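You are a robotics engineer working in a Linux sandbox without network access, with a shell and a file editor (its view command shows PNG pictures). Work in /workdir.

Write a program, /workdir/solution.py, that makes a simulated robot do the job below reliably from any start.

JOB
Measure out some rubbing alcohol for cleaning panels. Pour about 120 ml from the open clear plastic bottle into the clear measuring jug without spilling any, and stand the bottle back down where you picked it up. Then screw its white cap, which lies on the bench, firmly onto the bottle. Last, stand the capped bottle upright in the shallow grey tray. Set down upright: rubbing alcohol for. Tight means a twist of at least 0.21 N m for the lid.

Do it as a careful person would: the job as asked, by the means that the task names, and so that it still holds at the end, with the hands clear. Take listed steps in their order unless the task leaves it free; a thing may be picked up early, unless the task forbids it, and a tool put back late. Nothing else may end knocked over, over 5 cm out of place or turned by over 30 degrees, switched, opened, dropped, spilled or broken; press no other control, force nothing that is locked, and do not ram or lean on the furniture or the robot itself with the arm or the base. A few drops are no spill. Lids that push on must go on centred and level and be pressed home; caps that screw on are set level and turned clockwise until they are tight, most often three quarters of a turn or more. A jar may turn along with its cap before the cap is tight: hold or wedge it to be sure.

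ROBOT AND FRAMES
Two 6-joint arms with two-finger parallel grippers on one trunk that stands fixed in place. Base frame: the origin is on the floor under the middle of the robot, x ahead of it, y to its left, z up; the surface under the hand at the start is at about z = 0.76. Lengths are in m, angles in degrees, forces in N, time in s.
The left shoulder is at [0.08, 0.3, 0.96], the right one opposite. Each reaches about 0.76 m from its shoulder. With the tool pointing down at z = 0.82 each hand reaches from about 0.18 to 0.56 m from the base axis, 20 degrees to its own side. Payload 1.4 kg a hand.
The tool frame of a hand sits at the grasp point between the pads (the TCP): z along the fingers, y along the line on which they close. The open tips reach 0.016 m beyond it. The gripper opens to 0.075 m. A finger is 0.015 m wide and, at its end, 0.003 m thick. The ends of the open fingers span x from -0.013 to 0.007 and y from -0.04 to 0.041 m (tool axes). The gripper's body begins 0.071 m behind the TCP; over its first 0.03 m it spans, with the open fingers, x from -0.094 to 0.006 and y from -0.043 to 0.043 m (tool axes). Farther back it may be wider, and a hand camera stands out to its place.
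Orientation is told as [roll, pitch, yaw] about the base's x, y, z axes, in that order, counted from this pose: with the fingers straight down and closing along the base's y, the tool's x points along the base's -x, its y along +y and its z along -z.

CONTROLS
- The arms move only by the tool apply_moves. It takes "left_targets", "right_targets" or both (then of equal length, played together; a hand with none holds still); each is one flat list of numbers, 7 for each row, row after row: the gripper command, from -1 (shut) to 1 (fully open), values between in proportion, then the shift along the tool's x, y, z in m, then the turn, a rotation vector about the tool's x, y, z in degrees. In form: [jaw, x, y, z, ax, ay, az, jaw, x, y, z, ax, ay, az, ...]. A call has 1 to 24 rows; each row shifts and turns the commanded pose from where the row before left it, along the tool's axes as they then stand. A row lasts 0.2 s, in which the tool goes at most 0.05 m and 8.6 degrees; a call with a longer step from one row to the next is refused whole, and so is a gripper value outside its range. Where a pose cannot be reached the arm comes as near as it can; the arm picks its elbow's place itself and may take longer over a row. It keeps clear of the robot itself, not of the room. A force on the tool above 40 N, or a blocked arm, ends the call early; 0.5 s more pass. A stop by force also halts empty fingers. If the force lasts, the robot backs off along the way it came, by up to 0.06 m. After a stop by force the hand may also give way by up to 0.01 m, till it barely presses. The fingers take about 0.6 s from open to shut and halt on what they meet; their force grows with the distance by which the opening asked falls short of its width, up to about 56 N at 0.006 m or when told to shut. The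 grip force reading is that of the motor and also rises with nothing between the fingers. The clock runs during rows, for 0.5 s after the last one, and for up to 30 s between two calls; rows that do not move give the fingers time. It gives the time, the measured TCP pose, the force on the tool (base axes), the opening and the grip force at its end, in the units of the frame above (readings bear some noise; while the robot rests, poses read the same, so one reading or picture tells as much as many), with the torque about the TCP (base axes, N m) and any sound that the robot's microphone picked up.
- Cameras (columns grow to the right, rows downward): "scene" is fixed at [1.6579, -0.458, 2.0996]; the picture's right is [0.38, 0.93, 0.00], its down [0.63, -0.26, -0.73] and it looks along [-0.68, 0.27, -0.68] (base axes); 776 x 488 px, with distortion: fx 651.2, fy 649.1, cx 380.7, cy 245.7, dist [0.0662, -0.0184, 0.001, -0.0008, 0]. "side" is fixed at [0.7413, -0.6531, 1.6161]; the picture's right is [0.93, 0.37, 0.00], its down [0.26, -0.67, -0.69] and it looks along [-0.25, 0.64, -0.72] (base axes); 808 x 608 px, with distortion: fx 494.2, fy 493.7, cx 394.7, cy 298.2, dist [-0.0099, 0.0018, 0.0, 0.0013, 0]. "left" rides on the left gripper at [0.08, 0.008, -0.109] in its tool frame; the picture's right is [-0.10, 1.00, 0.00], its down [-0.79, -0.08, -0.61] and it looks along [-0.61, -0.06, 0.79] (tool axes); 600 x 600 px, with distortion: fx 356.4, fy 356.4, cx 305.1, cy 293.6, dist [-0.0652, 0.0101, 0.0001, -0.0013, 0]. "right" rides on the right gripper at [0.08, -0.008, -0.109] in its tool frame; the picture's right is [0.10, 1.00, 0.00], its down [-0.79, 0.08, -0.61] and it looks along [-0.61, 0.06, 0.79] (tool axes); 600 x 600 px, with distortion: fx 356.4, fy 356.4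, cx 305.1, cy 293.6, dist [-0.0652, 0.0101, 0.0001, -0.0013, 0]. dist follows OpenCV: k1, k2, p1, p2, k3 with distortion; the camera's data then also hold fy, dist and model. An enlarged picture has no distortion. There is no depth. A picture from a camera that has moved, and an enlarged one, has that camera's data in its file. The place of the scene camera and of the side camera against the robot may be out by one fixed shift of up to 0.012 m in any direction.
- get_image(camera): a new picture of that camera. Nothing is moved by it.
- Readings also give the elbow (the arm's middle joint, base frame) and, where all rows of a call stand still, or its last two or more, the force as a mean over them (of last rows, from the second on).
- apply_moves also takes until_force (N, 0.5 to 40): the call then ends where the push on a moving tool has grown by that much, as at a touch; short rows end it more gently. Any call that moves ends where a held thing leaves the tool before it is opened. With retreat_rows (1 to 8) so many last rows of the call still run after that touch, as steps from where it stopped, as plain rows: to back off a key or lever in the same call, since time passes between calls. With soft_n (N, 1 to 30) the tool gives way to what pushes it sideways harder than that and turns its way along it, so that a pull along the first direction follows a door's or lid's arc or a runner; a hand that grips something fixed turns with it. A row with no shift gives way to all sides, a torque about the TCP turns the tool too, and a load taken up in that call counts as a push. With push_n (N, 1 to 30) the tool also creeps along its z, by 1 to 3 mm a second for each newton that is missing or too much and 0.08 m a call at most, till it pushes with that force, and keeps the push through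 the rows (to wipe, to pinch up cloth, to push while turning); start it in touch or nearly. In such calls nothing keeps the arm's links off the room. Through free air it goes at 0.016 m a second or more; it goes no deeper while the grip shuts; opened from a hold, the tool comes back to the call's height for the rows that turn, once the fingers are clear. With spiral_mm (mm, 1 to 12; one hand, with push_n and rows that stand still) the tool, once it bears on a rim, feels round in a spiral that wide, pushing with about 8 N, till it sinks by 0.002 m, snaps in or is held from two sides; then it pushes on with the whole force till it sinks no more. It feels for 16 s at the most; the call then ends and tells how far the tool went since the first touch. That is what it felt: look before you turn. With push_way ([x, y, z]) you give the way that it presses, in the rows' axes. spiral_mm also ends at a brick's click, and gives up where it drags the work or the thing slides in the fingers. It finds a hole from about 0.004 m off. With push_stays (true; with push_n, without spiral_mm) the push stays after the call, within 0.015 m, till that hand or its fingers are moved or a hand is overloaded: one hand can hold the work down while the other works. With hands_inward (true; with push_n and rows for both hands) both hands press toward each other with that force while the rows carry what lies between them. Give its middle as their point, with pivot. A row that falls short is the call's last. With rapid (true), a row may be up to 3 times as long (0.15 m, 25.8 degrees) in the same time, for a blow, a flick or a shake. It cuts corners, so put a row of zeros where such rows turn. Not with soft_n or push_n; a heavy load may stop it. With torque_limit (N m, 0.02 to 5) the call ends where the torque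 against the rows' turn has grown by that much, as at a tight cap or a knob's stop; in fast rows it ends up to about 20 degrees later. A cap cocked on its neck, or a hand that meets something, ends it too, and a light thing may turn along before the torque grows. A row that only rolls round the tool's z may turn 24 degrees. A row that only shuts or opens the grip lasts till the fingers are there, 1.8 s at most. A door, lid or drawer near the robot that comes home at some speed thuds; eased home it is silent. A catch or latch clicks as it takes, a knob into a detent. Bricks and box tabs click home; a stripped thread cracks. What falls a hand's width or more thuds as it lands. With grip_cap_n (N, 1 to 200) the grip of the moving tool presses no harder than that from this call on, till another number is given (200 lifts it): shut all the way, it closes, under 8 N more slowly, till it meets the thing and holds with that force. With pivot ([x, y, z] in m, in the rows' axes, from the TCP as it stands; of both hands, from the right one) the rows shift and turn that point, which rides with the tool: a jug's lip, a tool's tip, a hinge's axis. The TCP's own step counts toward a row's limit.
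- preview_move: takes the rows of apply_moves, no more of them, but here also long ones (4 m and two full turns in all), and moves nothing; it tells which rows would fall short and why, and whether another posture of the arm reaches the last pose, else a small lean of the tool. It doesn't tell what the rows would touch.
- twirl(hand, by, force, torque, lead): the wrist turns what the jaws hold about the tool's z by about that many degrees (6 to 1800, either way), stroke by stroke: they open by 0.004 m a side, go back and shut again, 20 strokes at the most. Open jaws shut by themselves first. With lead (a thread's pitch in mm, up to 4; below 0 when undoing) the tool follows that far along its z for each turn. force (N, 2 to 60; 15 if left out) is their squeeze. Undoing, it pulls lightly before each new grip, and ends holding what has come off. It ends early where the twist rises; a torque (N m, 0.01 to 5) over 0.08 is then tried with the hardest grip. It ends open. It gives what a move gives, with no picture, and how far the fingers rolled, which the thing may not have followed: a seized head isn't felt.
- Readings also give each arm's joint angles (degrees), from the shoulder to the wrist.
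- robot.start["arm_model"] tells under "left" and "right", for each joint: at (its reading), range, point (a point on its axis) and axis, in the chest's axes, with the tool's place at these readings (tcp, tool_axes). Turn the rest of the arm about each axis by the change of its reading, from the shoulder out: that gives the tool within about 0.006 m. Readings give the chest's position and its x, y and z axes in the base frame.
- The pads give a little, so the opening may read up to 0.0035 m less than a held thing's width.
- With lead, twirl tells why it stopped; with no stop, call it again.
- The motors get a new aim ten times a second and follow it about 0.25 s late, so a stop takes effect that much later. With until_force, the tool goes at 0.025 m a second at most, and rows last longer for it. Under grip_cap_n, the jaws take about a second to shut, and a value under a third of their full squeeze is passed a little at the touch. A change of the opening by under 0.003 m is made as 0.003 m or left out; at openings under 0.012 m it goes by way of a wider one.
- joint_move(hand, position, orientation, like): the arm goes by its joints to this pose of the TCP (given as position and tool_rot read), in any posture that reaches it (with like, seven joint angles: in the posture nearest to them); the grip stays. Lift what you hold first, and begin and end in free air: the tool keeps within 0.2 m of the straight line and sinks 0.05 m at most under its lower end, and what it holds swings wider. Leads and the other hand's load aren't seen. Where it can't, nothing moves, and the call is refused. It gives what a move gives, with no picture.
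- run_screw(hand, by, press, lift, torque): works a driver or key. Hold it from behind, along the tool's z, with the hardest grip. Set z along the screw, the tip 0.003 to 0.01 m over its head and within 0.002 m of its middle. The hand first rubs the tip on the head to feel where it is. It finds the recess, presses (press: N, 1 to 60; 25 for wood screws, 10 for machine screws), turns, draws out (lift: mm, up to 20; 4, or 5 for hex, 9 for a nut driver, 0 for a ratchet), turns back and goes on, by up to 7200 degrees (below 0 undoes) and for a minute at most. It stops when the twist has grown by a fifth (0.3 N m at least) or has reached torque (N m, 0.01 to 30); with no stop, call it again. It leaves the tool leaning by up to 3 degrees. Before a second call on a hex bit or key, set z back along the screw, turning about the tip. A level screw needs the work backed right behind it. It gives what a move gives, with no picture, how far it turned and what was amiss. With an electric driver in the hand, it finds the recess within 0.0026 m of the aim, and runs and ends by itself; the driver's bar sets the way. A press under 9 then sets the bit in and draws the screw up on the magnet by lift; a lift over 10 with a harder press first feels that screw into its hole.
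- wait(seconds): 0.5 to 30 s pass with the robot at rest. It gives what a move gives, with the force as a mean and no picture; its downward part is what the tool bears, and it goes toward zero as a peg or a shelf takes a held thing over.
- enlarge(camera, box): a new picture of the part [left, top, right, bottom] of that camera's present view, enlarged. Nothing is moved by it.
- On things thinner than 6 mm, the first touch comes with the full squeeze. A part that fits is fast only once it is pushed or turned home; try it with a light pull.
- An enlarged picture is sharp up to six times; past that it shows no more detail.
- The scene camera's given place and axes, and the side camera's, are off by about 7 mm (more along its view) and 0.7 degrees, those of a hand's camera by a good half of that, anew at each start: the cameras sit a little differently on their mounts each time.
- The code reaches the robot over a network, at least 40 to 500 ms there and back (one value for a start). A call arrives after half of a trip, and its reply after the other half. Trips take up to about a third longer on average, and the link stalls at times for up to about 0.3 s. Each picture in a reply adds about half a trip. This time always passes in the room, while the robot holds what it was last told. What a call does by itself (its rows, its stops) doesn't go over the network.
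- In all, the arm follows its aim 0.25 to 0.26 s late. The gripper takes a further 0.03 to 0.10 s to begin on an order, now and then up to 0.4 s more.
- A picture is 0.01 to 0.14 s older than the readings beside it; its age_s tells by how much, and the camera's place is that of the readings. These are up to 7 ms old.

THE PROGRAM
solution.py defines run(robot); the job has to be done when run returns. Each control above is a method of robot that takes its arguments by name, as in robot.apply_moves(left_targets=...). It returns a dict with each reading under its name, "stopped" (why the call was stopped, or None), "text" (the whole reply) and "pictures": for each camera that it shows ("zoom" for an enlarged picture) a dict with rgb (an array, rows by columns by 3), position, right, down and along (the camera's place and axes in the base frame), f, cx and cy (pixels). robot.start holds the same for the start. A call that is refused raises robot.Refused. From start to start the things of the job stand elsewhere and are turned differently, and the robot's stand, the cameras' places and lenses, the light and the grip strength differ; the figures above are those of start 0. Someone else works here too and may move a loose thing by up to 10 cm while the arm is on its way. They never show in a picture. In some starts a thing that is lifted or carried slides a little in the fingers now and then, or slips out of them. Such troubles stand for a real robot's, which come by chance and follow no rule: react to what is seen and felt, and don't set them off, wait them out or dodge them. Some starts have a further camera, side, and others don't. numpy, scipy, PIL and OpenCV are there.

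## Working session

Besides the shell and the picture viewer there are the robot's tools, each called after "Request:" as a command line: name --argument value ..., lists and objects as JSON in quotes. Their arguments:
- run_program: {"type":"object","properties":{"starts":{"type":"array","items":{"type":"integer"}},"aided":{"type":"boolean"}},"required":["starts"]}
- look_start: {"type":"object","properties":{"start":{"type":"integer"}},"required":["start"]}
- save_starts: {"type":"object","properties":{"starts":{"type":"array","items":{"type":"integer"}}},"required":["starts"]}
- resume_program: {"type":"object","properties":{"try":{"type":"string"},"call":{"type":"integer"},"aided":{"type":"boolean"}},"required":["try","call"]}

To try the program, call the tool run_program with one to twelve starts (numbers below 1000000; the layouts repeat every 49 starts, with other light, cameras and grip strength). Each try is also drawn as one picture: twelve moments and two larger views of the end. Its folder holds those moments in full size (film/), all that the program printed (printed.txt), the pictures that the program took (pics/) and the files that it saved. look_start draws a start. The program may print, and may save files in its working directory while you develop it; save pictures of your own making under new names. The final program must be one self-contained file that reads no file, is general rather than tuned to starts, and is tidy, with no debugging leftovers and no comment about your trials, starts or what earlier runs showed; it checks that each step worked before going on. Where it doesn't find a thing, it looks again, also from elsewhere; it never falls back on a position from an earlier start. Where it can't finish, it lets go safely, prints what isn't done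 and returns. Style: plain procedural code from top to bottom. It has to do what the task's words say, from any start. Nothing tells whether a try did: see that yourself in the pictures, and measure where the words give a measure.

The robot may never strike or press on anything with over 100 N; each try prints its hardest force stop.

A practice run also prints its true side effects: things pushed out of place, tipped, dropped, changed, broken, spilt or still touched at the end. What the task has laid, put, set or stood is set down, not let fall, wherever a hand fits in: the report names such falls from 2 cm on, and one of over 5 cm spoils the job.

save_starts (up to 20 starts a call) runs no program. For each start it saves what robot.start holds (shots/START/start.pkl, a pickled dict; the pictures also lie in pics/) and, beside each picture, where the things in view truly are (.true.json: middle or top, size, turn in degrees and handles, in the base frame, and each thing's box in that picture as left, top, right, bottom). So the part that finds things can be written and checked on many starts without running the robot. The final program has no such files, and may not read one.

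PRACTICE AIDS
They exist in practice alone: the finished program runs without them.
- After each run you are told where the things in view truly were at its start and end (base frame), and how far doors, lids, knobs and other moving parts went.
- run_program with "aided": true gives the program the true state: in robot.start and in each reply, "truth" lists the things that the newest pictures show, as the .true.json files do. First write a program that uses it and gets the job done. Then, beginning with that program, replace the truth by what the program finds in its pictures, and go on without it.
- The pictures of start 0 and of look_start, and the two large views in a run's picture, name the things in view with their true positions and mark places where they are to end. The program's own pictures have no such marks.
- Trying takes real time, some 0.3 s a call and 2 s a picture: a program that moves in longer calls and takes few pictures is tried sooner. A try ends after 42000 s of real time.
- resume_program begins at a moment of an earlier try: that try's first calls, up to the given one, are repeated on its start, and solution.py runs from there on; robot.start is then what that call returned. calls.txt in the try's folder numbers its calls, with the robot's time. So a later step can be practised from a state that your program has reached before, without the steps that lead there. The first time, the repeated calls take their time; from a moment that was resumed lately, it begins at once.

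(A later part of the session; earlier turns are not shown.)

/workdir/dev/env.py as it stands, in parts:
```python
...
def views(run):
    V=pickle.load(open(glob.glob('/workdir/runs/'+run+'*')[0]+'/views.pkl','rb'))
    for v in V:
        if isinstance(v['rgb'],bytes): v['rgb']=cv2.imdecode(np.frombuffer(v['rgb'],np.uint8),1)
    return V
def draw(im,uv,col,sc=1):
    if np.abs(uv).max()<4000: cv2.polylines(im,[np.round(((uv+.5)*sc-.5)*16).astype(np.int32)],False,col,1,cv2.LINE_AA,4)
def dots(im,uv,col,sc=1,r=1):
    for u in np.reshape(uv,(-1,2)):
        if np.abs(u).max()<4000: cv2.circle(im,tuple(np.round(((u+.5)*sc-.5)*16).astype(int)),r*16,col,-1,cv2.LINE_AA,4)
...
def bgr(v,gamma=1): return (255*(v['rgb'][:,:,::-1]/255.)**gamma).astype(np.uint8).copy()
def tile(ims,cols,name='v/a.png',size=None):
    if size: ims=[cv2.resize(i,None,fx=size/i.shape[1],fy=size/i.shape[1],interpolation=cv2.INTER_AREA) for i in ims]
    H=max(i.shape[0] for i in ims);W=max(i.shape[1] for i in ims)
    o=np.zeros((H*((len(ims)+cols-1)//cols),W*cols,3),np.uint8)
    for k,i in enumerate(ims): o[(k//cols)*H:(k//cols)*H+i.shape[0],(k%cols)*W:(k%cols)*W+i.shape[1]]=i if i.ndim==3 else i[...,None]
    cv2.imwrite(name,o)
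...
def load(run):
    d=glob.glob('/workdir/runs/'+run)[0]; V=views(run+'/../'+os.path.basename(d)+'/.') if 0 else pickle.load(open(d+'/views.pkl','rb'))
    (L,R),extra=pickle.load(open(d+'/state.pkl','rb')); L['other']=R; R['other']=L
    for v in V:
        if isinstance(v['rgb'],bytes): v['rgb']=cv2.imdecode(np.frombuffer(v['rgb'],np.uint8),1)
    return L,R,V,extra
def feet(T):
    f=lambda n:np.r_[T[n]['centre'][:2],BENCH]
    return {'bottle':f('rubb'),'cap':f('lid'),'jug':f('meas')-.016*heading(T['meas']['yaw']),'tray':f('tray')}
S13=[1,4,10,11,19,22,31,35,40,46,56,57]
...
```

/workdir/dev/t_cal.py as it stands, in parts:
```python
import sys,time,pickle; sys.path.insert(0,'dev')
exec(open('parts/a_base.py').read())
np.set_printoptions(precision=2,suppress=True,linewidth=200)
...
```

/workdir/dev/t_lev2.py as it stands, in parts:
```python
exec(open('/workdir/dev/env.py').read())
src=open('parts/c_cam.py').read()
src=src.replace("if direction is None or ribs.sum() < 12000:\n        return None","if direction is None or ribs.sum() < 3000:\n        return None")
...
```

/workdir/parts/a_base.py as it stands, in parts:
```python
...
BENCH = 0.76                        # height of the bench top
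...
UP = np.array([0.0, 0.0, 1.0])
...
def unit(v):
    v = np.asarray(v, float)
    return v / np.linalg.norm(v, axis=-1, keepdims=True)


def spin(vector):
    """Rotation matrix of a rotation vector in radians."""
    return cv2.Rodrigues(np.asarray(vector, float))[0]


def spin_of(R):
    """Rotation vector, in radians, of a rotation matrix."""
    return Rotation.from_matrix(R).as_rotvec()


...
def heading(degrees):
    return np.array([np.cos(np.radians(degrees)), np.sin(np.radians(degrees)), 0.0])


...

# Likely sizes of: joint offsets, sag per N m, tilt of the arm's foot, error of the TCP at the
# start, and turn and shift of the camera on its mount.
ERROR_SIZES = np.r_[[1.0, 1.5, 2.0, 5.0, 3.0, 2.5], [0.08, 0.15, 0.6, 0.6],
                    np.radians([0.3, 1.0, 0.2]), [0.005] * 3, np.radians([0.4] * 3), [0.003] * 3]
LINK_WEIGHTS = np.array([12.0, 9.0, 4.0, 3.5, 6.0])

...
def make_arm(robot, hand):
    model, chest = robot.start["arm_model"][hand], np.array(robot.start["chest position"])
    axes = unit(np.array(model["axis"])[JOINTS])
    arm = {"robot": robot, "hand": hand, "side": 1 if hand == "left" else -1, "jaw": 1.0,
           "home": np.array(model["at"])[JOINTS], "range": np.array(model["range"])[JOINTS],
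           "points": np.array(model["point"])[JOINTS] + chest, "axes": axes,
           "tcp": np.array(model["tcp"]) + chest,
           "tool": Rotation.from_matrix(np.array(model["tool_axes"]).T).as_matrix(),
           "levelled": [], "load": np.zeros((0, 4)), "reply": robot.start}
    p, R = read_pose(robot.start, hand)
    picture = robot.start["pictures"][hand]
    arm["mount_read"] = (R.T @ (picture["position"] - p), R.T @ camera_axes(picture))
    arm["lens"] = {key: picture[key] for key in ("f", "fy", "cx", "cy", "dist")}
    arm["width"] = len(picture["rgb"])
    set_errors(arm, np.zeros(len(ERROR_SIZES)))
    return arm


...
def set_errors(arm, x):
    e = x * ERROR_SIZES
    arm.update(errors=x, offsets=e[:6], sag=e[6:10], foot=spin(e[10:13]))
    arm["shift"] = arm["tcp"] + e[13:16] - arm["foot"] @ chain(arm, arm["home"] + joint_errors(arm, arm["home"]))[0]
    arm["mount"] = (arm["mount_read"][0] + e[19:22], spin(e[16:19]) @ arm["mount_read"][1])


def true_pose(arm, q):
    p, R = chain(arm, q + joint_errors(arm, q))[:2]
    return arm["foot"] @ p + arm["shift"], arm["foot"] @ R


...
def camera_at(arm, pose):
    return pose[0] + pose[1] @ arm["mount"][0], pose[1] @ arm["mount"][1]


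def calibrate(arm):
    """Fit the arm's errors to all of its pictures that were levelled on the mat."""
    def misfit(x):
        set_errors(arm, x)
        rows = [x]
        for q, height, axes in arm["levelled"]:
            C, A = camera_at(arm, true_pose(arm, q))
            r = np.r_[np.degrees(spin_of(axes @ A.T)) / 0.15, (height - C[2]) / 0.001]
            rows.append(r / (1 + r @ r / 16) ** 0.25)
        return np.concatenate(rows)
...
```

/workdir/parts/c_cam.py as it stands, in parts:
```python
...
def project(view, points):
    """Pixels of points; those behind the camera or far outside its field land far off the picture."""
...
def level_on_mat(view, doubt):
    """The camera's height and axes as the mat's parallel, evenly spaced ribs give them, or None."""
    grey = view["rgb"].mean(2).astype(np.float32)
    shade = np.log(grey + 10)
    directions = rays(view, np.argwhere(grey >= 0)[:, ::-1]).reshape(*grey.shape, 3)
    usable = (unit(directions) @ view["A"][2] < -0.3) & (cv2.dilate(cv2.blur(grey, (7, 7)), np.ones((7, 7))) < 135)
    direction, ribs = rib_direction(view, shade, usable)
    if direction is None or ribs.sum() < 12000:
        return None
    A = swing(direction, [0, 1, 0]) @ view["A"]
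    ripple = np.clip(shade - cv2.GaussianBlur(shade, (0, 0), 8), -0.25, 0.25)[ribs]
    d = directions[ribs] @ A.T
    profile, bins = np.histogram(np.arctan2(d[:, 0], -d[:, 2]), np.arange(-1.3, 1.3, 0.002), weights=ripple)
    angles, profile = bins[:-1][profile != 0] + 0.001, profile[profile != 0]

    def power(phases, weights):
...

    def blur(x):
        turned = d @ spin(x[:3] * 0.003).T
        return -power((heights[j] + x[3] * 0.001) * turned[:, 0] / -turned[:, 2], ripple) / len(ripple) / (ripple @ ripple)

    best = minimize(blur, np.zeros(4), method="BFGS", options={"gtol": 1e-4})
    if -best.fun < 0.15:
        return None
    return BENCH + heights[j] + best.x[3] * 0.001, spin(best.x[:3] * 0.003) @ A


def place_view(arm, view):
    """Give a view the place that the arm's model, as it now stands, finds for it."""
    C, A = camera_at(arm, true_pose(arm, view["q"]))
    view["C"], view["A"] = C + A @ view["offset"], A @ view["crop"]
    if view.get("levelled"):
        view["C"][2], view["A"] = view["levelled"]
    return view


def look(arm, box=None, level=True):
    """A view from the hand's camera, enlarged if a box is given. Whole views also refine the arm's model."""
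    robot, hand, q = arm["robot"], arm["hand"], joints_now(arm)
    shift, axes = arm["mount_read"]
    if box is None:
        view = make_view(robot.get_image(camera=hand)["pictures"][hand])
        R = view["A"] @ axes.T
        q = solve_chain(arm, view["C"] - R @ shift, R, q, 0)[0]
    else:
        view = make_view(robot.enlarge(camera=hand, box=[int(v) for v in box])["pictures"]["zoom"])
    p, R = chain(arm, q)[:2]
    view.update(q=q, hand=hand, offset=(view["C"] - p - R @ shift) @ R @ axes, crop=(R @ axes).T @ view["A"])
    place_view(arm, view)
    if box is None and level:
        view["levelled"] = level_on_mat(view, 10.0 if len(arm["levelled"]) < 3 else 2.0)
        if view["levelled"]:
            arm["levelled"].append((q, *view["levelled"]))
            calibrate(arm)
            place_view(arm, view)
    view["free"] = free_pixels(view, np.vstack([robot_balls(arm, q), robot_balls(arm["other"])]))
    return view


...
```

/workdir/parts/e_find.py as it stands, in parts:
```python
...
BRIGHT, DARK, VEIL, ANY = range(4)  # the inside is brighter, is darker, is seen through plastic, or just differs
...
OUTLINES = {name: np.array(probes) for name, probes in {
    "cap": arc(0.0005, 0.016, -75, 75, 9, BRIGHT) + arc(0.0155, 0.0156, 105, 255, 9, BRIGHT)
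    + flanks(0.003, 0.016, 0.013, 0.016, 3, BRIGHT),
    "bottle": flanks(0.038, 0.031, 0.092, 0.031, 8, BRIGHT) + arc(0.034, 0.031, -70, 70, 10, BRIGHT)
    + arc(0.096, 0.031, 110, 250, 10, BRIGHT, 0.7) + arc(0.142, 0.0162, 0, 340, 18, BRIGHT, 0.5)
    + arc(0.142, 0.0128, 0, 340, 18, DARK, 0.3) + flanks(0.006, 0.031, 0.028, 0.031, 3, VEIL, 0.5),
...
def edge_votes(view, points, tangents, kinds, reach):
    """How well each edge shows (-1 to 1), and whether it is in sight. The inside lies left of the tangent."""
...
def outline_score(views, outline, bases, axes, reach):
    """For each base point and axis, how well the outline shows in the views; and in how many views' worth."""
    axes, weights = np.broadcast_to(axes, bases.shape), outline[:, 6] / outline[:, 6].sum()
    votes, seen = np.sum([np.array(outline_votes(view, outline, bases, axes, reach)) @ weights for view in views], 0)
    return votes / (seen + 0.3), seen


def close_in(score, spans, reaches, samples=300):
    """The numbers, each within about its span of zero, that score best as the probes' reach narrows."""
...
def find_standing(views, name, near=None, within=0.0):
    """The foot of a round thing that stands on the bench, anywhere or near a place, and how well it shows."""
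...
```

```bash
cd /workdir
cat > dev/t_fing.py <<'EOF'
exec(open('/workdir/dev/env.py').read())
ims=[]
for s in (1,4,11,40):
    L,R,V,e=load(f'013_start{s}')
    for v in V:
        if v['tag']!='fingers': continue
        arm=L if v['hand']=='left' else R
        w={**v,'C':arm['mount_read'][0],'A':arm['mount_read'][1]}
        sc=2; im=cv2.resize(bgr(v,.6),None,fx=sc,fy=sc,interpolation=cv2.INTER_CUBIC)
        for sd in (-1,1):
            y=.0375*sd
            draw(im,project(w,np.array([(-.094,y,-.055),(-.055,y,-.033),(-.008,y,.016),(.007,y,.016),(.007,y,-.06)])),(0,255,0),sc)
            draw(im,project(w,np.array([(.007,y+sd*.003,.016),(.007,y+sd*.01,-.02),(.007,y+sd*.028,-.06)])),(0,0,255),sc)
        ims.append(im[::-1,::-1][200:820])
tile(ims,2,size=980)
EOF
python3 dev/t_fing.py
```

```text
(no output)
```

View /workdir/v/a.png

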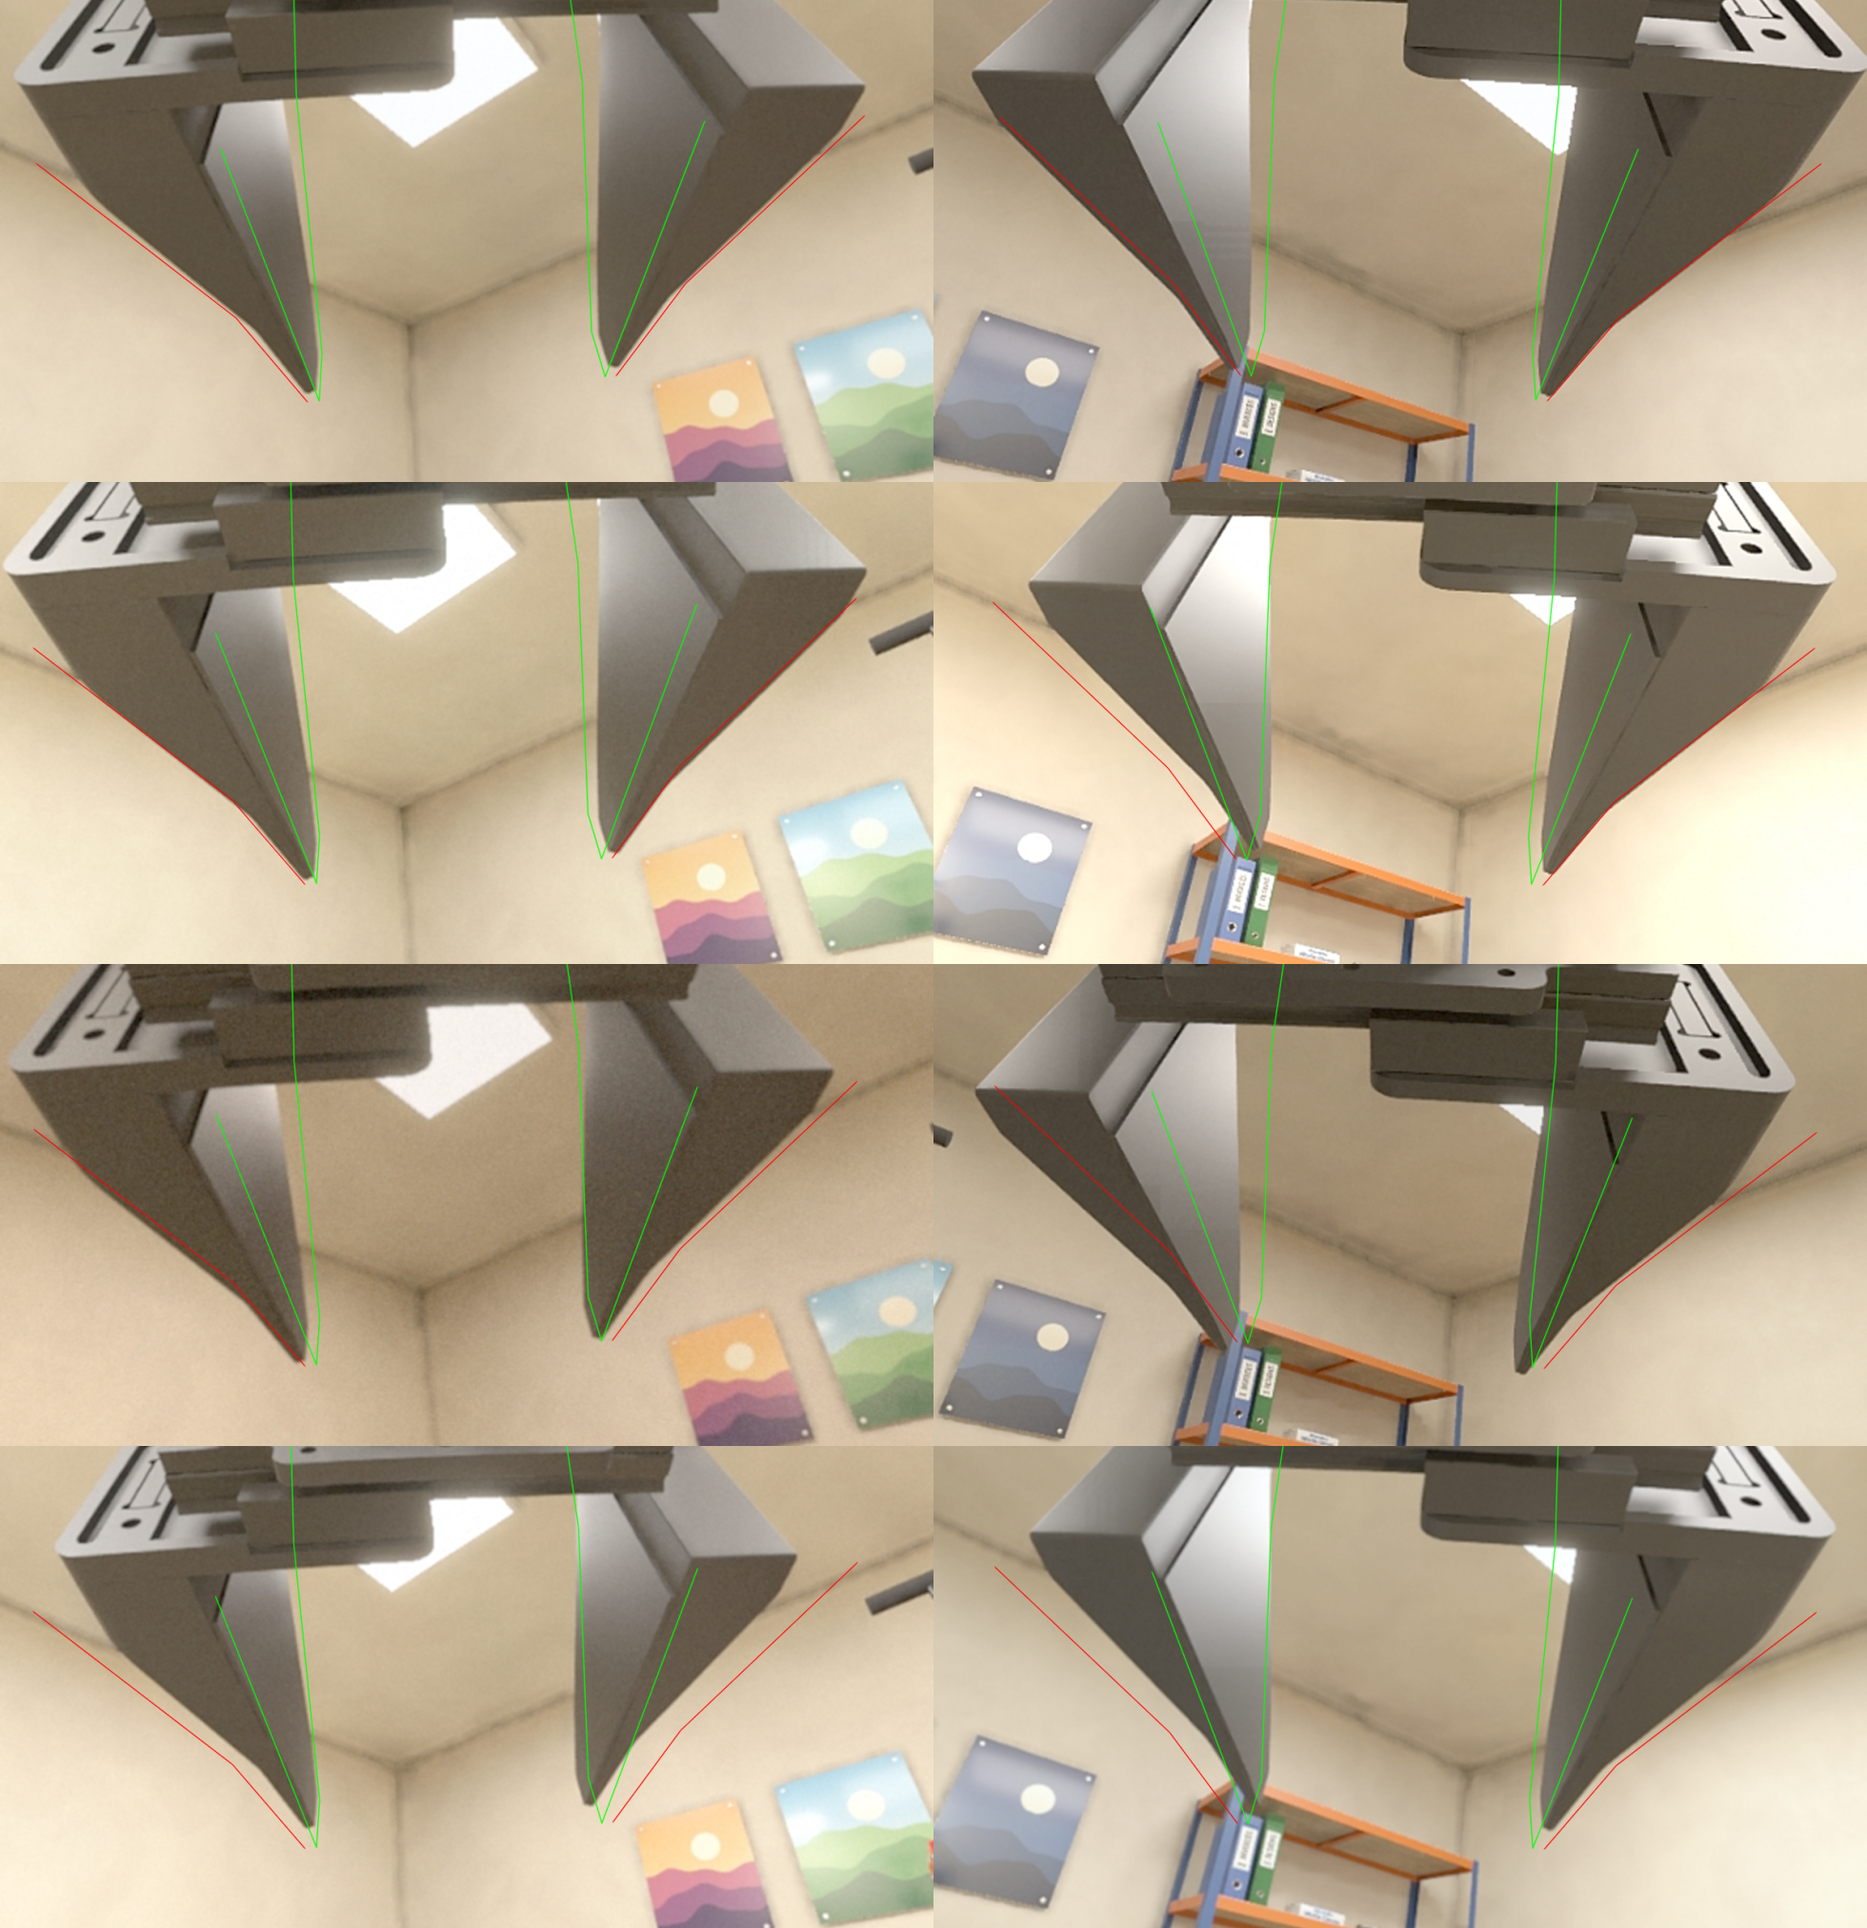

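```bash
cd /workdir && cat > dev/t_fing2.py <<'EOF'
exec(open('/workdir/dev/env.py').read())
W=[]
for s in S13:
    L,R,V,e=load(f'013_start{s}')
    for v in V:
        if v['tag']!='fingers': continue
        arm=L if v['hand']=='left' else R
        W.append({**v,'C':arm['mount_read'][0],'A':arm['mount_read'][1],'free':np.full((600,600),255,np.uint8),'s':s})
def probes(p):
    line=np.array([(-.05,.0375+p[0],-.028),(-.008+p[1],.0375+p[2],.016),(.006+p[3],.0375+p[2],.016),(.006+p[3],.0405+p[4],.016),(.006,.0475+p[5],-.019),(.006,.0635+p[6],-.053)])
    P=[];T=[]
    for side in (1,-1):
        for a,b,n in zip(line,line[1:],(8,2,2,6,6)):
            for k in (np.arange(n)+.5)/n:
                P.append((a+(b-a)*k)*[1,side,1]); T.append(SG*side*(b-a)*[1,side,1])
    return np.array(P),np.array(T)
SG=1
p=np.zeros(7)
def score(w,P,T,x,reach):
    return edge_votes(w,P[None]-x[:,None],T[None],np.full(len(P),ANY),reach)[0].mean(1)
for it in range(4):
    P,T=probes(p); X=[]
    for w in W:
        x,sc=close_in(lambda x,r:score(w,P,T,x,r),[.008]*3,[.004,.003,.002,.0012,.0008,.0006,.0006],300); X.append(np.r_[x,sc*1e-3])
    X=np.array(X); print('mean',(X.mean(0)*1000).round(2),'sd',(X.std(0)*1000).round(2))
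    m=X[:,:3].mean(0)
    def sc2(ps,r):
        return np.array([np.mean([score(w,*probes(p+d),(x[:3]-m*1)[None],r)[0] for w,x in zip(W[::2]+W[1::4],np.r_[X[::2],X[1::4]])]) for d in ps])
    d,s=close_in(sc2,[.0015]*7,[.0015,.001,.0008,.0006,.0006] if it<2 else [.0006]*4,100); p=p+d; print((p*1000).round(2),s,flush=True)
for w,x in zip(W,X): print(w['s'],w['hand'],(x*1000).round(2))
ims=[]
P,T=probes(p)
for w,x in list(zip(W,X))[:4]:
    im=cv2.resize(bgr(w,.6),None,fx=2,fy=2,interpolation=cv2.INTER_CUBIC); dots(im,project(w,P-x[:3]+m),(0,255,0),2,2); ims.append(im[::-1,::-1][200:820])
tile(ims,2,size=900)
EOF
time python3 dev/t_fing2.py
```

```text
mean [-0.57 -0.28  4.86  0.42] sd [4.05 3.16 4.01 0.03]
[ 1.53  0.29  0.61 -0.51 -0.85 -0.78 -0.79] 0.47908708
mean [-0.21 -0.26  1.67  0.53] sd [4.05 3.22 3.82 0.02]
[ 2.75  0.8   0.33 -1.34 -0.38 -1.05 -1.71] 0.5744679
mean [-0.1  -0.25  0.34  0.58] sd [4.07 3.22 3.91 0.03]
[ 2.85 -0.77  0.47 -1.67 -0.05 -0.86 -1.8 ] 0.57613283
mean [-0.02 -0.26  0.06  0.59] sd [4.13 3.25 3.95 0.02]
[ 3.   -1.29  0.57 -1.72 -0.08 -0.83 -1.85] 0.577541
1 left [-1.52  0.22  3.14  0.61]
1 right [-4.94 -0.73  6.99  0.59]
4 left [-3.29  0.57  3.91  0.6 ]
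4 right [0.94 3.01 0.01 0.57]
10 left [-5.74  2.34  2.49  0.57]
10 right [-0.65  1.26  7.52  0.58]
11 left [-1.31 -2.27  0.38  0.59]
11 right [-4.16 -5.07 -1.62  0.57]
19 left [ 5.64 -1.06 -7.22  0.63]
19 right [ 0.63  1.24 -1.58  0.56]
22 left [ 5.01 -6.24 -5.65  0.61]
22 right [ 3.9  -2.34 -4.16  0.58]
31 left [ 5.14  4.31 -5.6   0.62]
31 right [ 0.97  7.68 -0.98  0.55]
35 left [-1.63  2.64  4.25  0.61]
35 right [-4.02 -2.71  0.8   0.56]
40 left [ 7.17 -1.56 -5.74  0.59]
40 right [3.07 2.51 1.19 0.55]
46 left [-3.81 -0.17  1.04  0.62]
46 right [-6.16 -3.12  3.55  0.57]
56 left [ 1.4  -3.35 -4.92  0.63]
56 right [ 5.44 -5.1   0.23  0.58]
57 left [-6.34 -1.44  2.67  0.58]
57 right [3.83 3.16 0.76 0.58]
real	0m21.337s
user	0m20.859s
sys	0m0.620s
```

View /workdir/v/a.png

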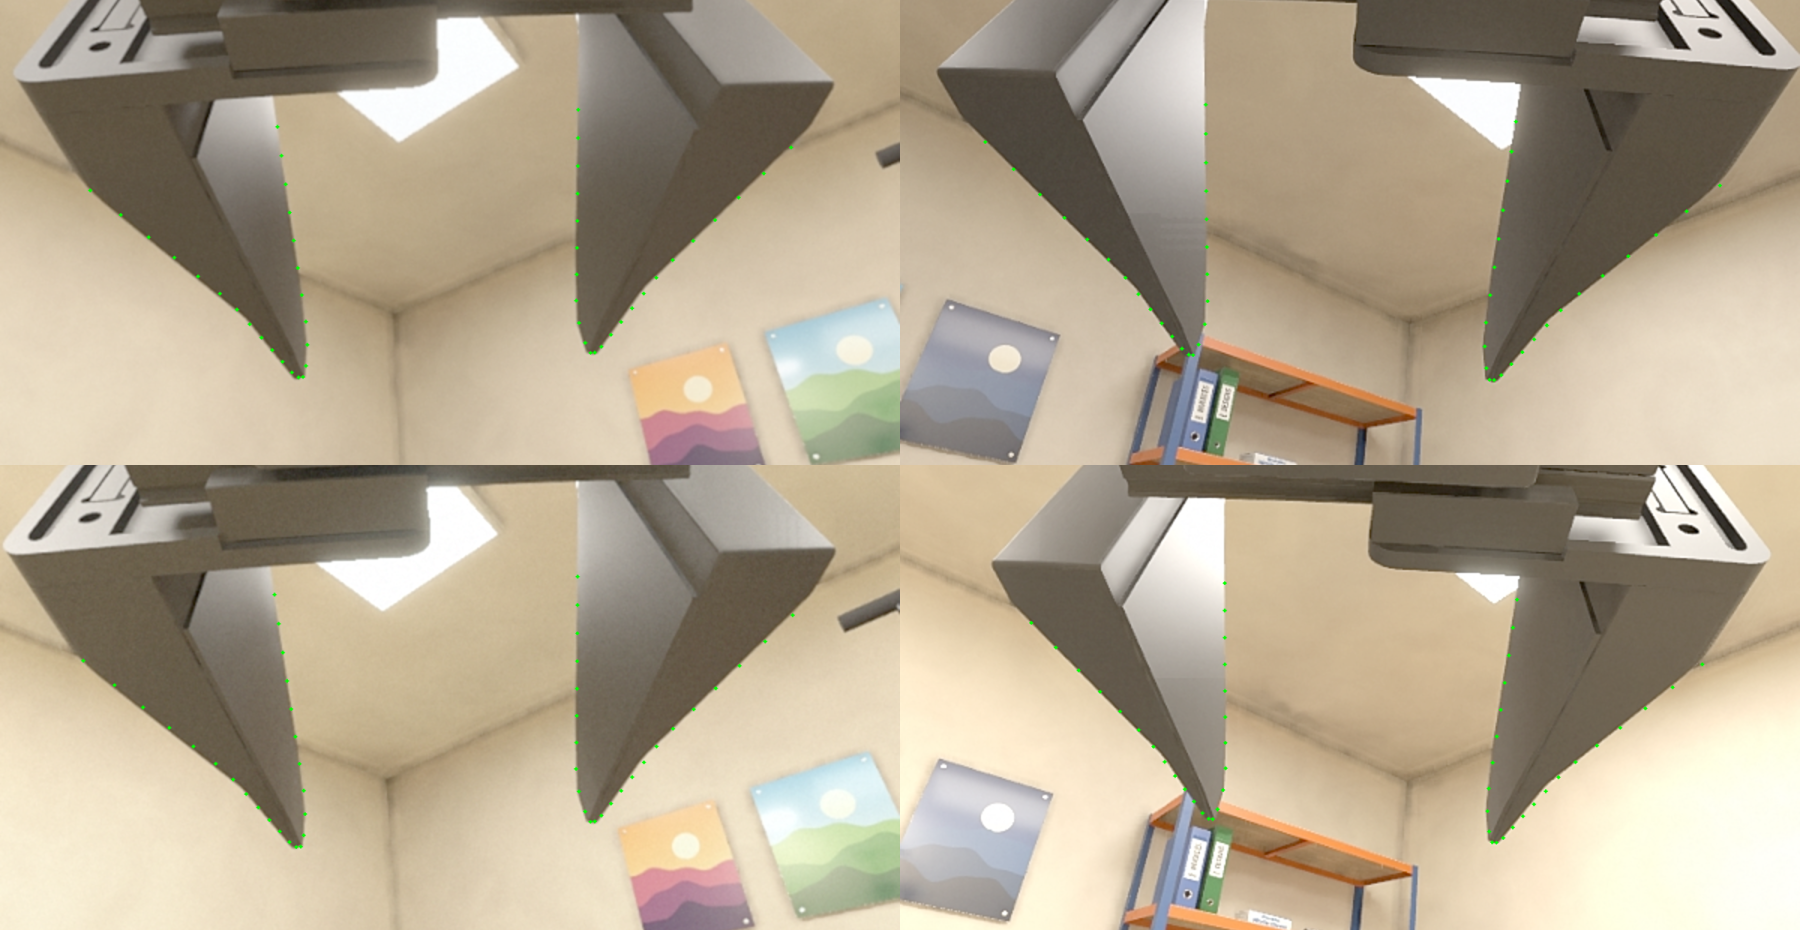

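```bash
cd /workdir && python3 - <<'EOF'
import re
s=open('parts/a_base.py').read()
a=s.index('# Likely sizes of'); b=s.index('LINK_WEIGHTS =')
s=s[:a]+'''# Likely values and spreads of: joint offsets, sag per N m, tilt of the arm's foot, error of the TCP
# at the start, and turn of the camera on its mount.
LIKELY_ERRORS = np.r_[[0, 0, 0.7, 0, 0, 0], [0.05, 0.03, 0.25, 0.6], np.radians([0, -1.3, 0]), [0] * 6]
ERROR_SPREADS = np.r_[[0.4, 0.5, 0.6, 3.0, 2.0, 4.0], [0.02, 0.04, 0.12, 0.3], np.radians([0.15, 0.35, 0.1]),
                      [0.002] * 3, np.radians([0.3] * 3)]
'''+s[b:]
s=s.replace('"levelled": [], "load": np.zeros((0, 4)), "reply": robot.start}','"levelled": [], "mount_shift": np.zeros(3), "load": np.zeros((0, 4)), "reply": robot.start}')
s=s.replace('len(ERROR_SIZES)','len(ERROR_SPREADS)').replace('e = x * ERROR_SIZES','e = LIKELY_ERRORS + x * ERROR_SPREADS')
s=s.replace('''arm["mount"] = (arm["mount_read"][0] + e[19:22], spin(e[16:19]) @ arm["mount_read"][1])''','''arm["mount"] = (spin(e[16:19]) @ (arm["mount_read"][0] + arm["mount_shift"]), spin(e[16:19]) @ arm["mount_read"][1])''')
a=s.index('        for q, height, axes in arm["levelled"]:')
s=s[:a]+'''        for q, height, axes, weights in arm["levelled"]:
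            C, A = camera_at(arm, true_pose(arm, q))
            r = weights @ np.r_[spin_of(axes @ A.T), height - C[2]]
            rows.append(r / (1 + r @ r / 9) ** 0.25)
        return np.concatenate(rows)
    set_errors(arm, least_squares(misfit, arm["errors"], max_nfev=12, ftol=1e-3).x)
'''
open('parts/a_base.py','w').write(s)
s=open('parts/c_cam.py').read()
s=s.replace('''"""The camera's height and axes as the mat's parallel, evenly spaced ribs give them, or None."""''','''"""The camera's height and axes, and their weights, as the mat's evenly spaced ribs give them; or None."""''')
s=s.replace('ribs.sum() < 12000','ribs.sum() < 9000')
s=s.replace('''    return BENCH + heights[j] + best.x[3] * 0.001, spin(best.x[:3] * 0.003) @ A
''','''    h = heights[j]
    x, y = (h * d[:, :2] / -d[:, 2:]).T
    slopes = np.c_[x * y / h, -h - x * x / h, -y, x / h, np.ones(len(x))] * ripple[:, None]
    scale = np.array([0.0002, 0.0005, 0.0002, 0.0005])
    spread = np.linalg.inv(slopes.T @ slopes / (ripple @ ripple))[:4, :4] * np.outer(scale, scale)
    weights = np.linalg.inv(np.linalg.cholesky(spread + np.diag([0.0017, 0.0017, 0.0017, 0.0005]) ** 2))
    return BENCH + h + best.x[3] * 0.001, spin(best.x[:3] * 0.003) @ A, weights
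''')
s=s.replace('''    if view.get("levelled"):
        view["C"][2], view["A"] = view["levelled"]
''','')
s=s.replace('''        view["levelled"] = level_on_mat(view, 10.0 if len(arm["levelled"]) < 3 else 2.0)
        if view["levelled"]:
            arm["levelled"].append((q, *view["levelled"]))
''','''        levelled = level_on_mat(view, 10.0 if len(arm["levelled"]) < 3 else 2.0)
        if levelled:
            arm["levelled"].append((q, *levelled))
''')
open('parts/c_cam.py','w').write(s)
s=open('parts/e_find.py').read()
s+='''

def fit_mount(arm, views):
    """Find where the camera sits on the hand from the outline of the open fingers in its views."""
    corners = np.array([(-0.0493, 0.0405, -0.0285), (-0.0086, 0.0381, 0.0155), (0.005, 0.0381, 0.0155),
                        (0.005, 0.0404, 0.0155), (0.0067, 0.0467, -0.0195), (0.0067, 0.0616, -0.0535)])
    probes = np.array([(a + (b - a) * (k + 0.5) / n, b - a)
                       for a, b, n in zip(corners, corners[1:], (8, 2, 2, 6, 6)) for k in range(n)])
    points, tangents = np.vstack([probes, probes * [1, -1, 1]]).transpose(1, 0, 2)
    on_hand = [{**view, "C": arm["mount_read"][0], "A": arm["mount_read"][1], "free": np.ones_like(view["free"])}
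               for view in views]

    def score(shifts, reach):
        return np.mean([edge_votes(view, points - shifts[:, None], tangents, ANY, reach)[0] for view in on_hand], (0, 2))

    arm["mount_shift"] = close_in(score, [0.008] * 3, [0.004, 0.003, 0.002, 0.0012, 0.0008, 0.0006, 0.0006])[0]
    calibrate(arm)
'''
open('parts/e_find.py','w').write(s)
EOF
cat > dev/recal.py <<'EOF'
# re-run the calibration on stored survey views, and cache it
exec(open('/workdir/dev/env.py').read())
for s in S13:
    L,R,V,e=load(f'013_start{s}'); F=feet(e['truth']); out=f'{s:3d}'
    for arm in (L,R):
        arm['levelled']=[]; arm['mount_shift']=np.zeros(3); set_errors(arm,np.zeros(19))
        W=[v for v in V if v['hand']==arm['hand'] and v['tag'] in('cal','rest','fingers')]
        for v in W:
            if v['tag']=='fingers': continue
            place_view(arm,v); l=level_on_mat(v,10.0 if len(arm['levelled'])<3 else 2.0)
            if l: arm['levelled'].append((v['q'],*l)); calibrate(arm)
        fit_mount(arm,[v for v in W if v['tag']!='fingers']); m0=arm['mount_shift']; fit_mount(arm,W)
        W=[place_view(arm,v) for v in W if v['tag']!='fingers']
        out+=' | %s %d %s %s'%(arm['hand'][0],len(arm['levelled']),(m0*1000).round(),(arm['mount_shift']*1000).round())
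        for n in ('bottle','cap','jug'):
            p,sc=find_standing(W,n,F[n],0.03); out+=f' {n[0]} {((p-F[n])[:2]*1000).round(0)} {sc:.2f}'
    print(out,flush=True)
    pickle.dump(([{k:v for k,v in a.items() if k not in('robot','other')} for a in (L,R)],e),open(f'runs/013_start{s}/state.pkl','wb'))
EOF
time python3 dev/recal.py
```

```text
  1 | l 5 [-1.  0.  4.] [-1.  0.  4.] b [0. 1.] 0.44 c [ 1. -0.] 0.61 j [3. 0.] 0.38 | r 5 [-4. -1.  6.] [-4. -1.  6.] b [-1.  0.] 0.49 c [1. 0.] 0.68 j [2. 3.] 0.38
  4 | l 5 [-3.  1.  3.] [-2.  1.  3.] b [-0.  1.] 0.37 c [ 1. -0.] 0.63 j [6. 2.] 0.45 | r 5 [ 2.  3. -0.] [2. 3. 0.] b [1. 0.] 0.49 c [2. 0.] 0.65 j [6. 1.] 0.41
 10 | l 5 [-5.  2.  2.] [-5.  2.  2.] b [ 2. -1.] 0.43 c [ 2. -2.] 0.57 j [ 5. -1.] 0.41 | r 5 [0. 1. 7.] [-0.  1.  7.] b [1. 0.] 0.50 c [ 1. -0.] 0.67 j [-1.  1.] 0.43
 11 | l 4 [-1. -2.  2.] [-1. -2.  2.] b [-1.  5.] 0.38 c [2. 4.] 0.59 j [6. 4.] 0.35 | r 5 [-3. -5. -3.] [-3. -5. -3.] b [-0. -1.] 0.48 c [ 1. -1.] 0.67 j [ 3. -1.] 0.34
 19 | l 5 [ 6. -1. -6.] [ 6. -1. -7.] b [2. 3.] 0.27 c [2. 0.] 0.58 j [1. 1.] 0.38 | r 5 [ 1.  1. -1.] [ 1.  1. -0.] b [-2. -8.] 0.47 c [-2. -8.] 0.67 j [-3. -5.] 0.44
 22 | l 5 [ 6. -6. -6.] [ 6. -6. -6.] b [0. 1.] 0.47 c [1. 0.] 0.60 j [2. 0.] 0.39 | r 5 [ 4. -2. -5.] [ 5. -2. -5.] b [ 0. -1.] 0.49 c [2. 0.] 0.65 j [-3.  2.] 0.49
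 31 | l 5 [ 6.  4. -7.] [ 6.  4. -7.] b [-1. -0.] 0.48 c [-0.  0.] 0.64 j [-0.  2.] 0.31 | r 5 [ 2.  8. -1.] [ 1.  8. -0.] b [ 2. -1.] 0.49 c [ 4. -1.] 0.63 j [1. 2.] 0.33
 35 | l 5 [-1.  3.  4.] [-1.  3.  4.] b [ 1. -2.] 0.32 c [ 1. -3.] 0.65 j [ 3. -1.] 0.41 | r 4 [-4. -3.  2.] [-4. -3.  1.] b [-1. -0.] 0.49 c [ 0. -2.] 0.63 j [ 5. -3.] 0.43
 40 | l 5 [ 8. -2. -6.] [ 8. -2. -6.] b [-2. -1.] 0.48 c [ 0. -2.] 0.62 j [2. 1.] 0.43 | r 5 [4. 2. 0.] [3. 3. 1.] b [ 0. -1.] 0.43 c [ 1. -0.] 0.59 j [2. 1.] 0.47
 46 | l 5 [-3. -0. -1.] [-3. -0. -1.] b [ 1. -0.] 0.48 c [1. 0.] 0.62 j [1. 1.] 0.34 | r 5 [-5. -3.  1.] [-5. -3.  3.] b [0. 0.] 0.38 c [2. 0.] 0.66 j [1. 1.] 0.40
 56 | l 5 [ 2. -3. -5.] [ 2. -3. -5.] b [2. 1.] 0.38 c [3. 2.] 0.55 j [11. -1.] 0.29 | r 5 [ 6. -5. -1.] [ 6. -5. -1.] b [ 1. -3.] 0.36 c [ 2. -1.] 0.66 j [ 4. -2.] 0.27
 57 | l 5 [-6. -1.  1.] [-6. -1.  1.] b [-2.  0.] 0.39 c [-0.  1.] 0.64 j [0. 2.] 0.39 | r 5 [3. 3. 3.] [4. 3. 2.] b [ 2. -1.] 0.48 c [3. 1.] 0.60 j [ 5. -0.] 0.42
real	1m30.521s
user	2m22.070s
sys	0m0.492s
```

```bash
cd /workdir && cat > dev/t_find.py <<'EOF'
exec(open('/workdir/dev/env.py').read())
E=[]
for s in S13:
    L,R,V,e=load(f'013_start{s}'); F=feet(e['truth'])
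    W=[place_view(L if v['hand']=='left' else R,v) for v in V if v['tag'] in('cal','rest')]
    out=f'{s:3d}'
    for n in ('bottle','cap','jug'):
        t=time.time(); p,sc=find_standing(W,n); out+=f'  {n} {((p-F[n])[:2]*1000).round(1)} {sc:.2f} {time.time()-t:.1f}s'
    p,sc=find_standing(W,'jug',F['jug'],.02); y=e['truth']['meas']['yaw']; out+=' near %.2f along %.1f across %.1f'%(sc,1000*(p-F['jug'])@heading(y),1000*(p-F['jug'])@heading(y+90))
    # best false
    spots=np.mgrid[0.26:0.80:0.009, -0.66:0.62:0.009].reshape(2, -1).T; spots=np.c_[spots,np.full(len(spots),BENCH)]
    for n in ('bottle','cap','jug'):
        sp=spots[np.linalg.norm(spots-F[n],axis=1)>.05]; sc,seen=outline_score(W,OUTLINES[n],sp,UP,.007); i=sc.argmax()
        t0,seen0=outline_score(W,OUTLINES[n],F[n][None],UP,.007)
        out+=' | %s true %.2f/%.1f false %.2f/%.1f %s'%(n[0],t0[0],seen0[0],sc[i],seen[i],sp[i,:2].round(2))
    print(out,flush=True)
EOF
python3 dev/t_find.py
```

```text
  1  bottle [-0.1  0.7] 0.48 1.6s  cap [0.9 0.2] 0.67 0.5s  jug [2.  1.7] 0.39 1.7s near 0.39 along -1.6 across -1.9 | b true 0.46/6.5 false 0.22/0.9 [ 0.29 -0.1 ] | c true 0.71/7.5 false 0.45/8.8 [0.8  0.05] | j true 0.57/5.5 false 0.36/7.1 [0.75 0.2 ]
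  4  bottle [0.  0.3] 0.46 1.5s  cap [ 1.2 -0.1] 0.66 0.5s  jug [5.7 2.1] 0.45 1.7s near 0.45 along 5.8 across -1.9 | b true 0.44/6.2 false 0.22/1.7 [ 0.3  -0.13] | c true 0.69/8.0 false 0.47/7.5 [0.8 0.1] | j true 0.54/6.4 false 0.39/7.2 [0.75 0.24]
 10  bottle [1.3 0.1] 0.49 1.4s  cap [ 1.4 -0.7] 0.65 0.5s  jug [ 3.4 -1.1] 0.41 1.7s near 0.41 along 1.2 across 3.3 | b true 0.44/6.3 false 0.34/0.4 [0.27 0.02] | c true 0.68/7.0 false 0.53/7.5 [0.75 0.05] | j true 0.57/4.9 false 0.33/0.3 [ 0.27 -0.38]
 11  bottle [1.7 0.7] 0.36 1.4s  cap [2.4 1.2] 0.59 0.4s  jug [8.3 0.1] 0.35 1.6s near 0.35 along 5.3 across 6.2 | b true 0.47/7.2 false 0.22/5.6 [ 0.79 -0.31] | c true 0.71/7.7 false 0.31/1.1 [ 0.4  -0.59] | j true 0.54/5.9 false 0.28/7.0 [ 0.62 -0.09]
 19  bottle [-2.5 -8.1] 0.28 1.5s  cap [-1.3 -6.3] 0.50 0.5s  jug [0.5 0.4] 0.37 1.7s near 0.37 along 0.6 across -0.1 | b true 0.32/5.6 false 0.20/5.1 [ 0.59 -0.33] | c true 0.69/5.9 false 0.51/7.5 [ 0.71 -0.  ] | j true 0.57/4.7 false 0.32/6.6 [ 0.8  -0.08]
 22  bottle [0.5 0.1] 0.49 1.5s  cap [1.3 0. ] 0.65 0.5s  jug [-0.6  1. ] 0.39 1.7s near 0.39 along 0.6 across -1.0 | b true 0.46/6.4 false 0.19/3.9 [ 0.8  -0.37] | c true 0.68/5.8 false 0.52/7.0 [0.71 0.1 ] | j true 0.54/3.5 false 0.36/6.6 [0.66 0.24]
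 31  bottle [ 0.9 -1.2] 0.47 1.5s  cap [ 1.9 -1.2] 0.59 0.5s  jug [-176.8  -68. ] 0.34 1.8s near 0.34 along 1.4 across -1.9 | b true 0.46/7.3 false 0.33/0.6 [ 0.27 -0.  ] | c true 0.68/7.6 false 0.52/7.0 [0.76 0.1 ] | j true 0.50/3.5 false 0.34/0.3 [0.26 0.37]
 35  bottle [-0.7 -0.3] 0.45 1.4s  cap [ 0.5 -2.5] 0.66 0.5s  jug [ 4.3 -2.6] 0.42 1.6s near 0.42 along 2.4 across 4.4 | b true 0.43/5.5 false 0.25/1.0 [ 0.3  -0.11] | c true 0.70/7.7 false 0.47/8.7 [0.8  0.05] | j true 0.59/7.0 false 0.37/7.5 [0.75 0.19]
 40  bottle [-0.7 -1. ] 0.46 1.5s  cap [ 0.6 -1.2] 0.62 0.5s  jug [1.9 1.2] 0.47 1.7s near 0.47 along 1.4 across -1.7 | b true 0.45/7.1 false 0.27/1.0 [0.27 0.02] | c true 0.66/7.7 false 0.51/7.0 [0.75 0.1 ] | j true 0.55/5.9 false 0.36/7.0 [0.7  0.24]
 46  bottle [ 0.2 -0.1] 0.45 1.4s  cap [1.5 0.1] 0.67 0.5s  jug [1.2 0.9] 0.38 1.7s near 0.38 along -0.9 across 1.1 | b true 0.45/7.0 false 0.37/0.4 [ 0.27 -0.02] | c true 0.71/7.2 false 0.52/7.6 [0.76 0.05] | j true 0.53/5.1 false 0.33/0.3 [0.26 0.37]
 56  bottle [1.7 0.6] 0.36 1.4s  cap [2.5 0.4] 0.61 0.5s  jug [ 6.5 -0. ] 0.26 1.6s near 0.27 along 6.3 across -0.1 | b true 0.41/6.4 false 0.37/0.7 [ 0.27 -0.  ] | c true 0.69/7.6 false 0.51/7.4 [0.76 0.05] | j true 0.42/4.7 false 0.34/7.6 [0.71 0.19]
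 57  bottle [-0.1 -1.4] 0.42 1.4s  cap [0.9 0.2] 0.63 0.5s  jug [3.8 1.3] 0.40 1.6s near 0.40 along 3.7 across 1.4 | b true 0.43/6.9 false 0.22/0.6 [0.27 0.09] | c true 0.71/6.3 false 0.36/8.9 [ 0.79 -0.06] | j true 0.58/5.4 false 0.33/4.0 [0.8  0.39]
```

```bash
cd /workdir && cat > dev/t_jug4.py <<'EOF'
exec(open('/workdir/dev/env.py').read())
ims=[]
for s in (56,31,11,40):
    L,R,V,e=load(f'013_start{s}'); F=feet(e['truth']); n=0
    for v in V:
        if v['tag'] in('fingers','jugz'): continue
        place_view(L if v['hand']=='left' else R,v)
        sc,seen=outline_score([v],OUTLINES['jug'],F['jug'][None],UP,.003)
        if seen[0]<.5 or n==6: continue
        # upright virtual camera
        c=F['jug']+.07*UP; z=unit(c-v['C']); x=unit(np.cross(z,UP)); y=np.cross(z,x)
        g=np.mgrid[-.13:.13:320j,-.13:.13:320j]; P=c+g[0][...,None]*y+g[1][...,None]*x
        im=cv2.remap(bgr(v,.7),project(v,P).astype(np.float32),None,cv2.INTER_CUBIC)
        cv2.putText(im,'%d %s %.2f %.1f'%(s,v['hand'][0],sc[0],seen[0]),(3,14),0,.5,(0,255,0)); ims.append(im); n+=1
    ims+=[np.zeros((320,320,3),np.uint8)]*(6-n)
tile(ims,6)
EOF
python3 dev/t_jug4.py
```

```text
(no output)
```

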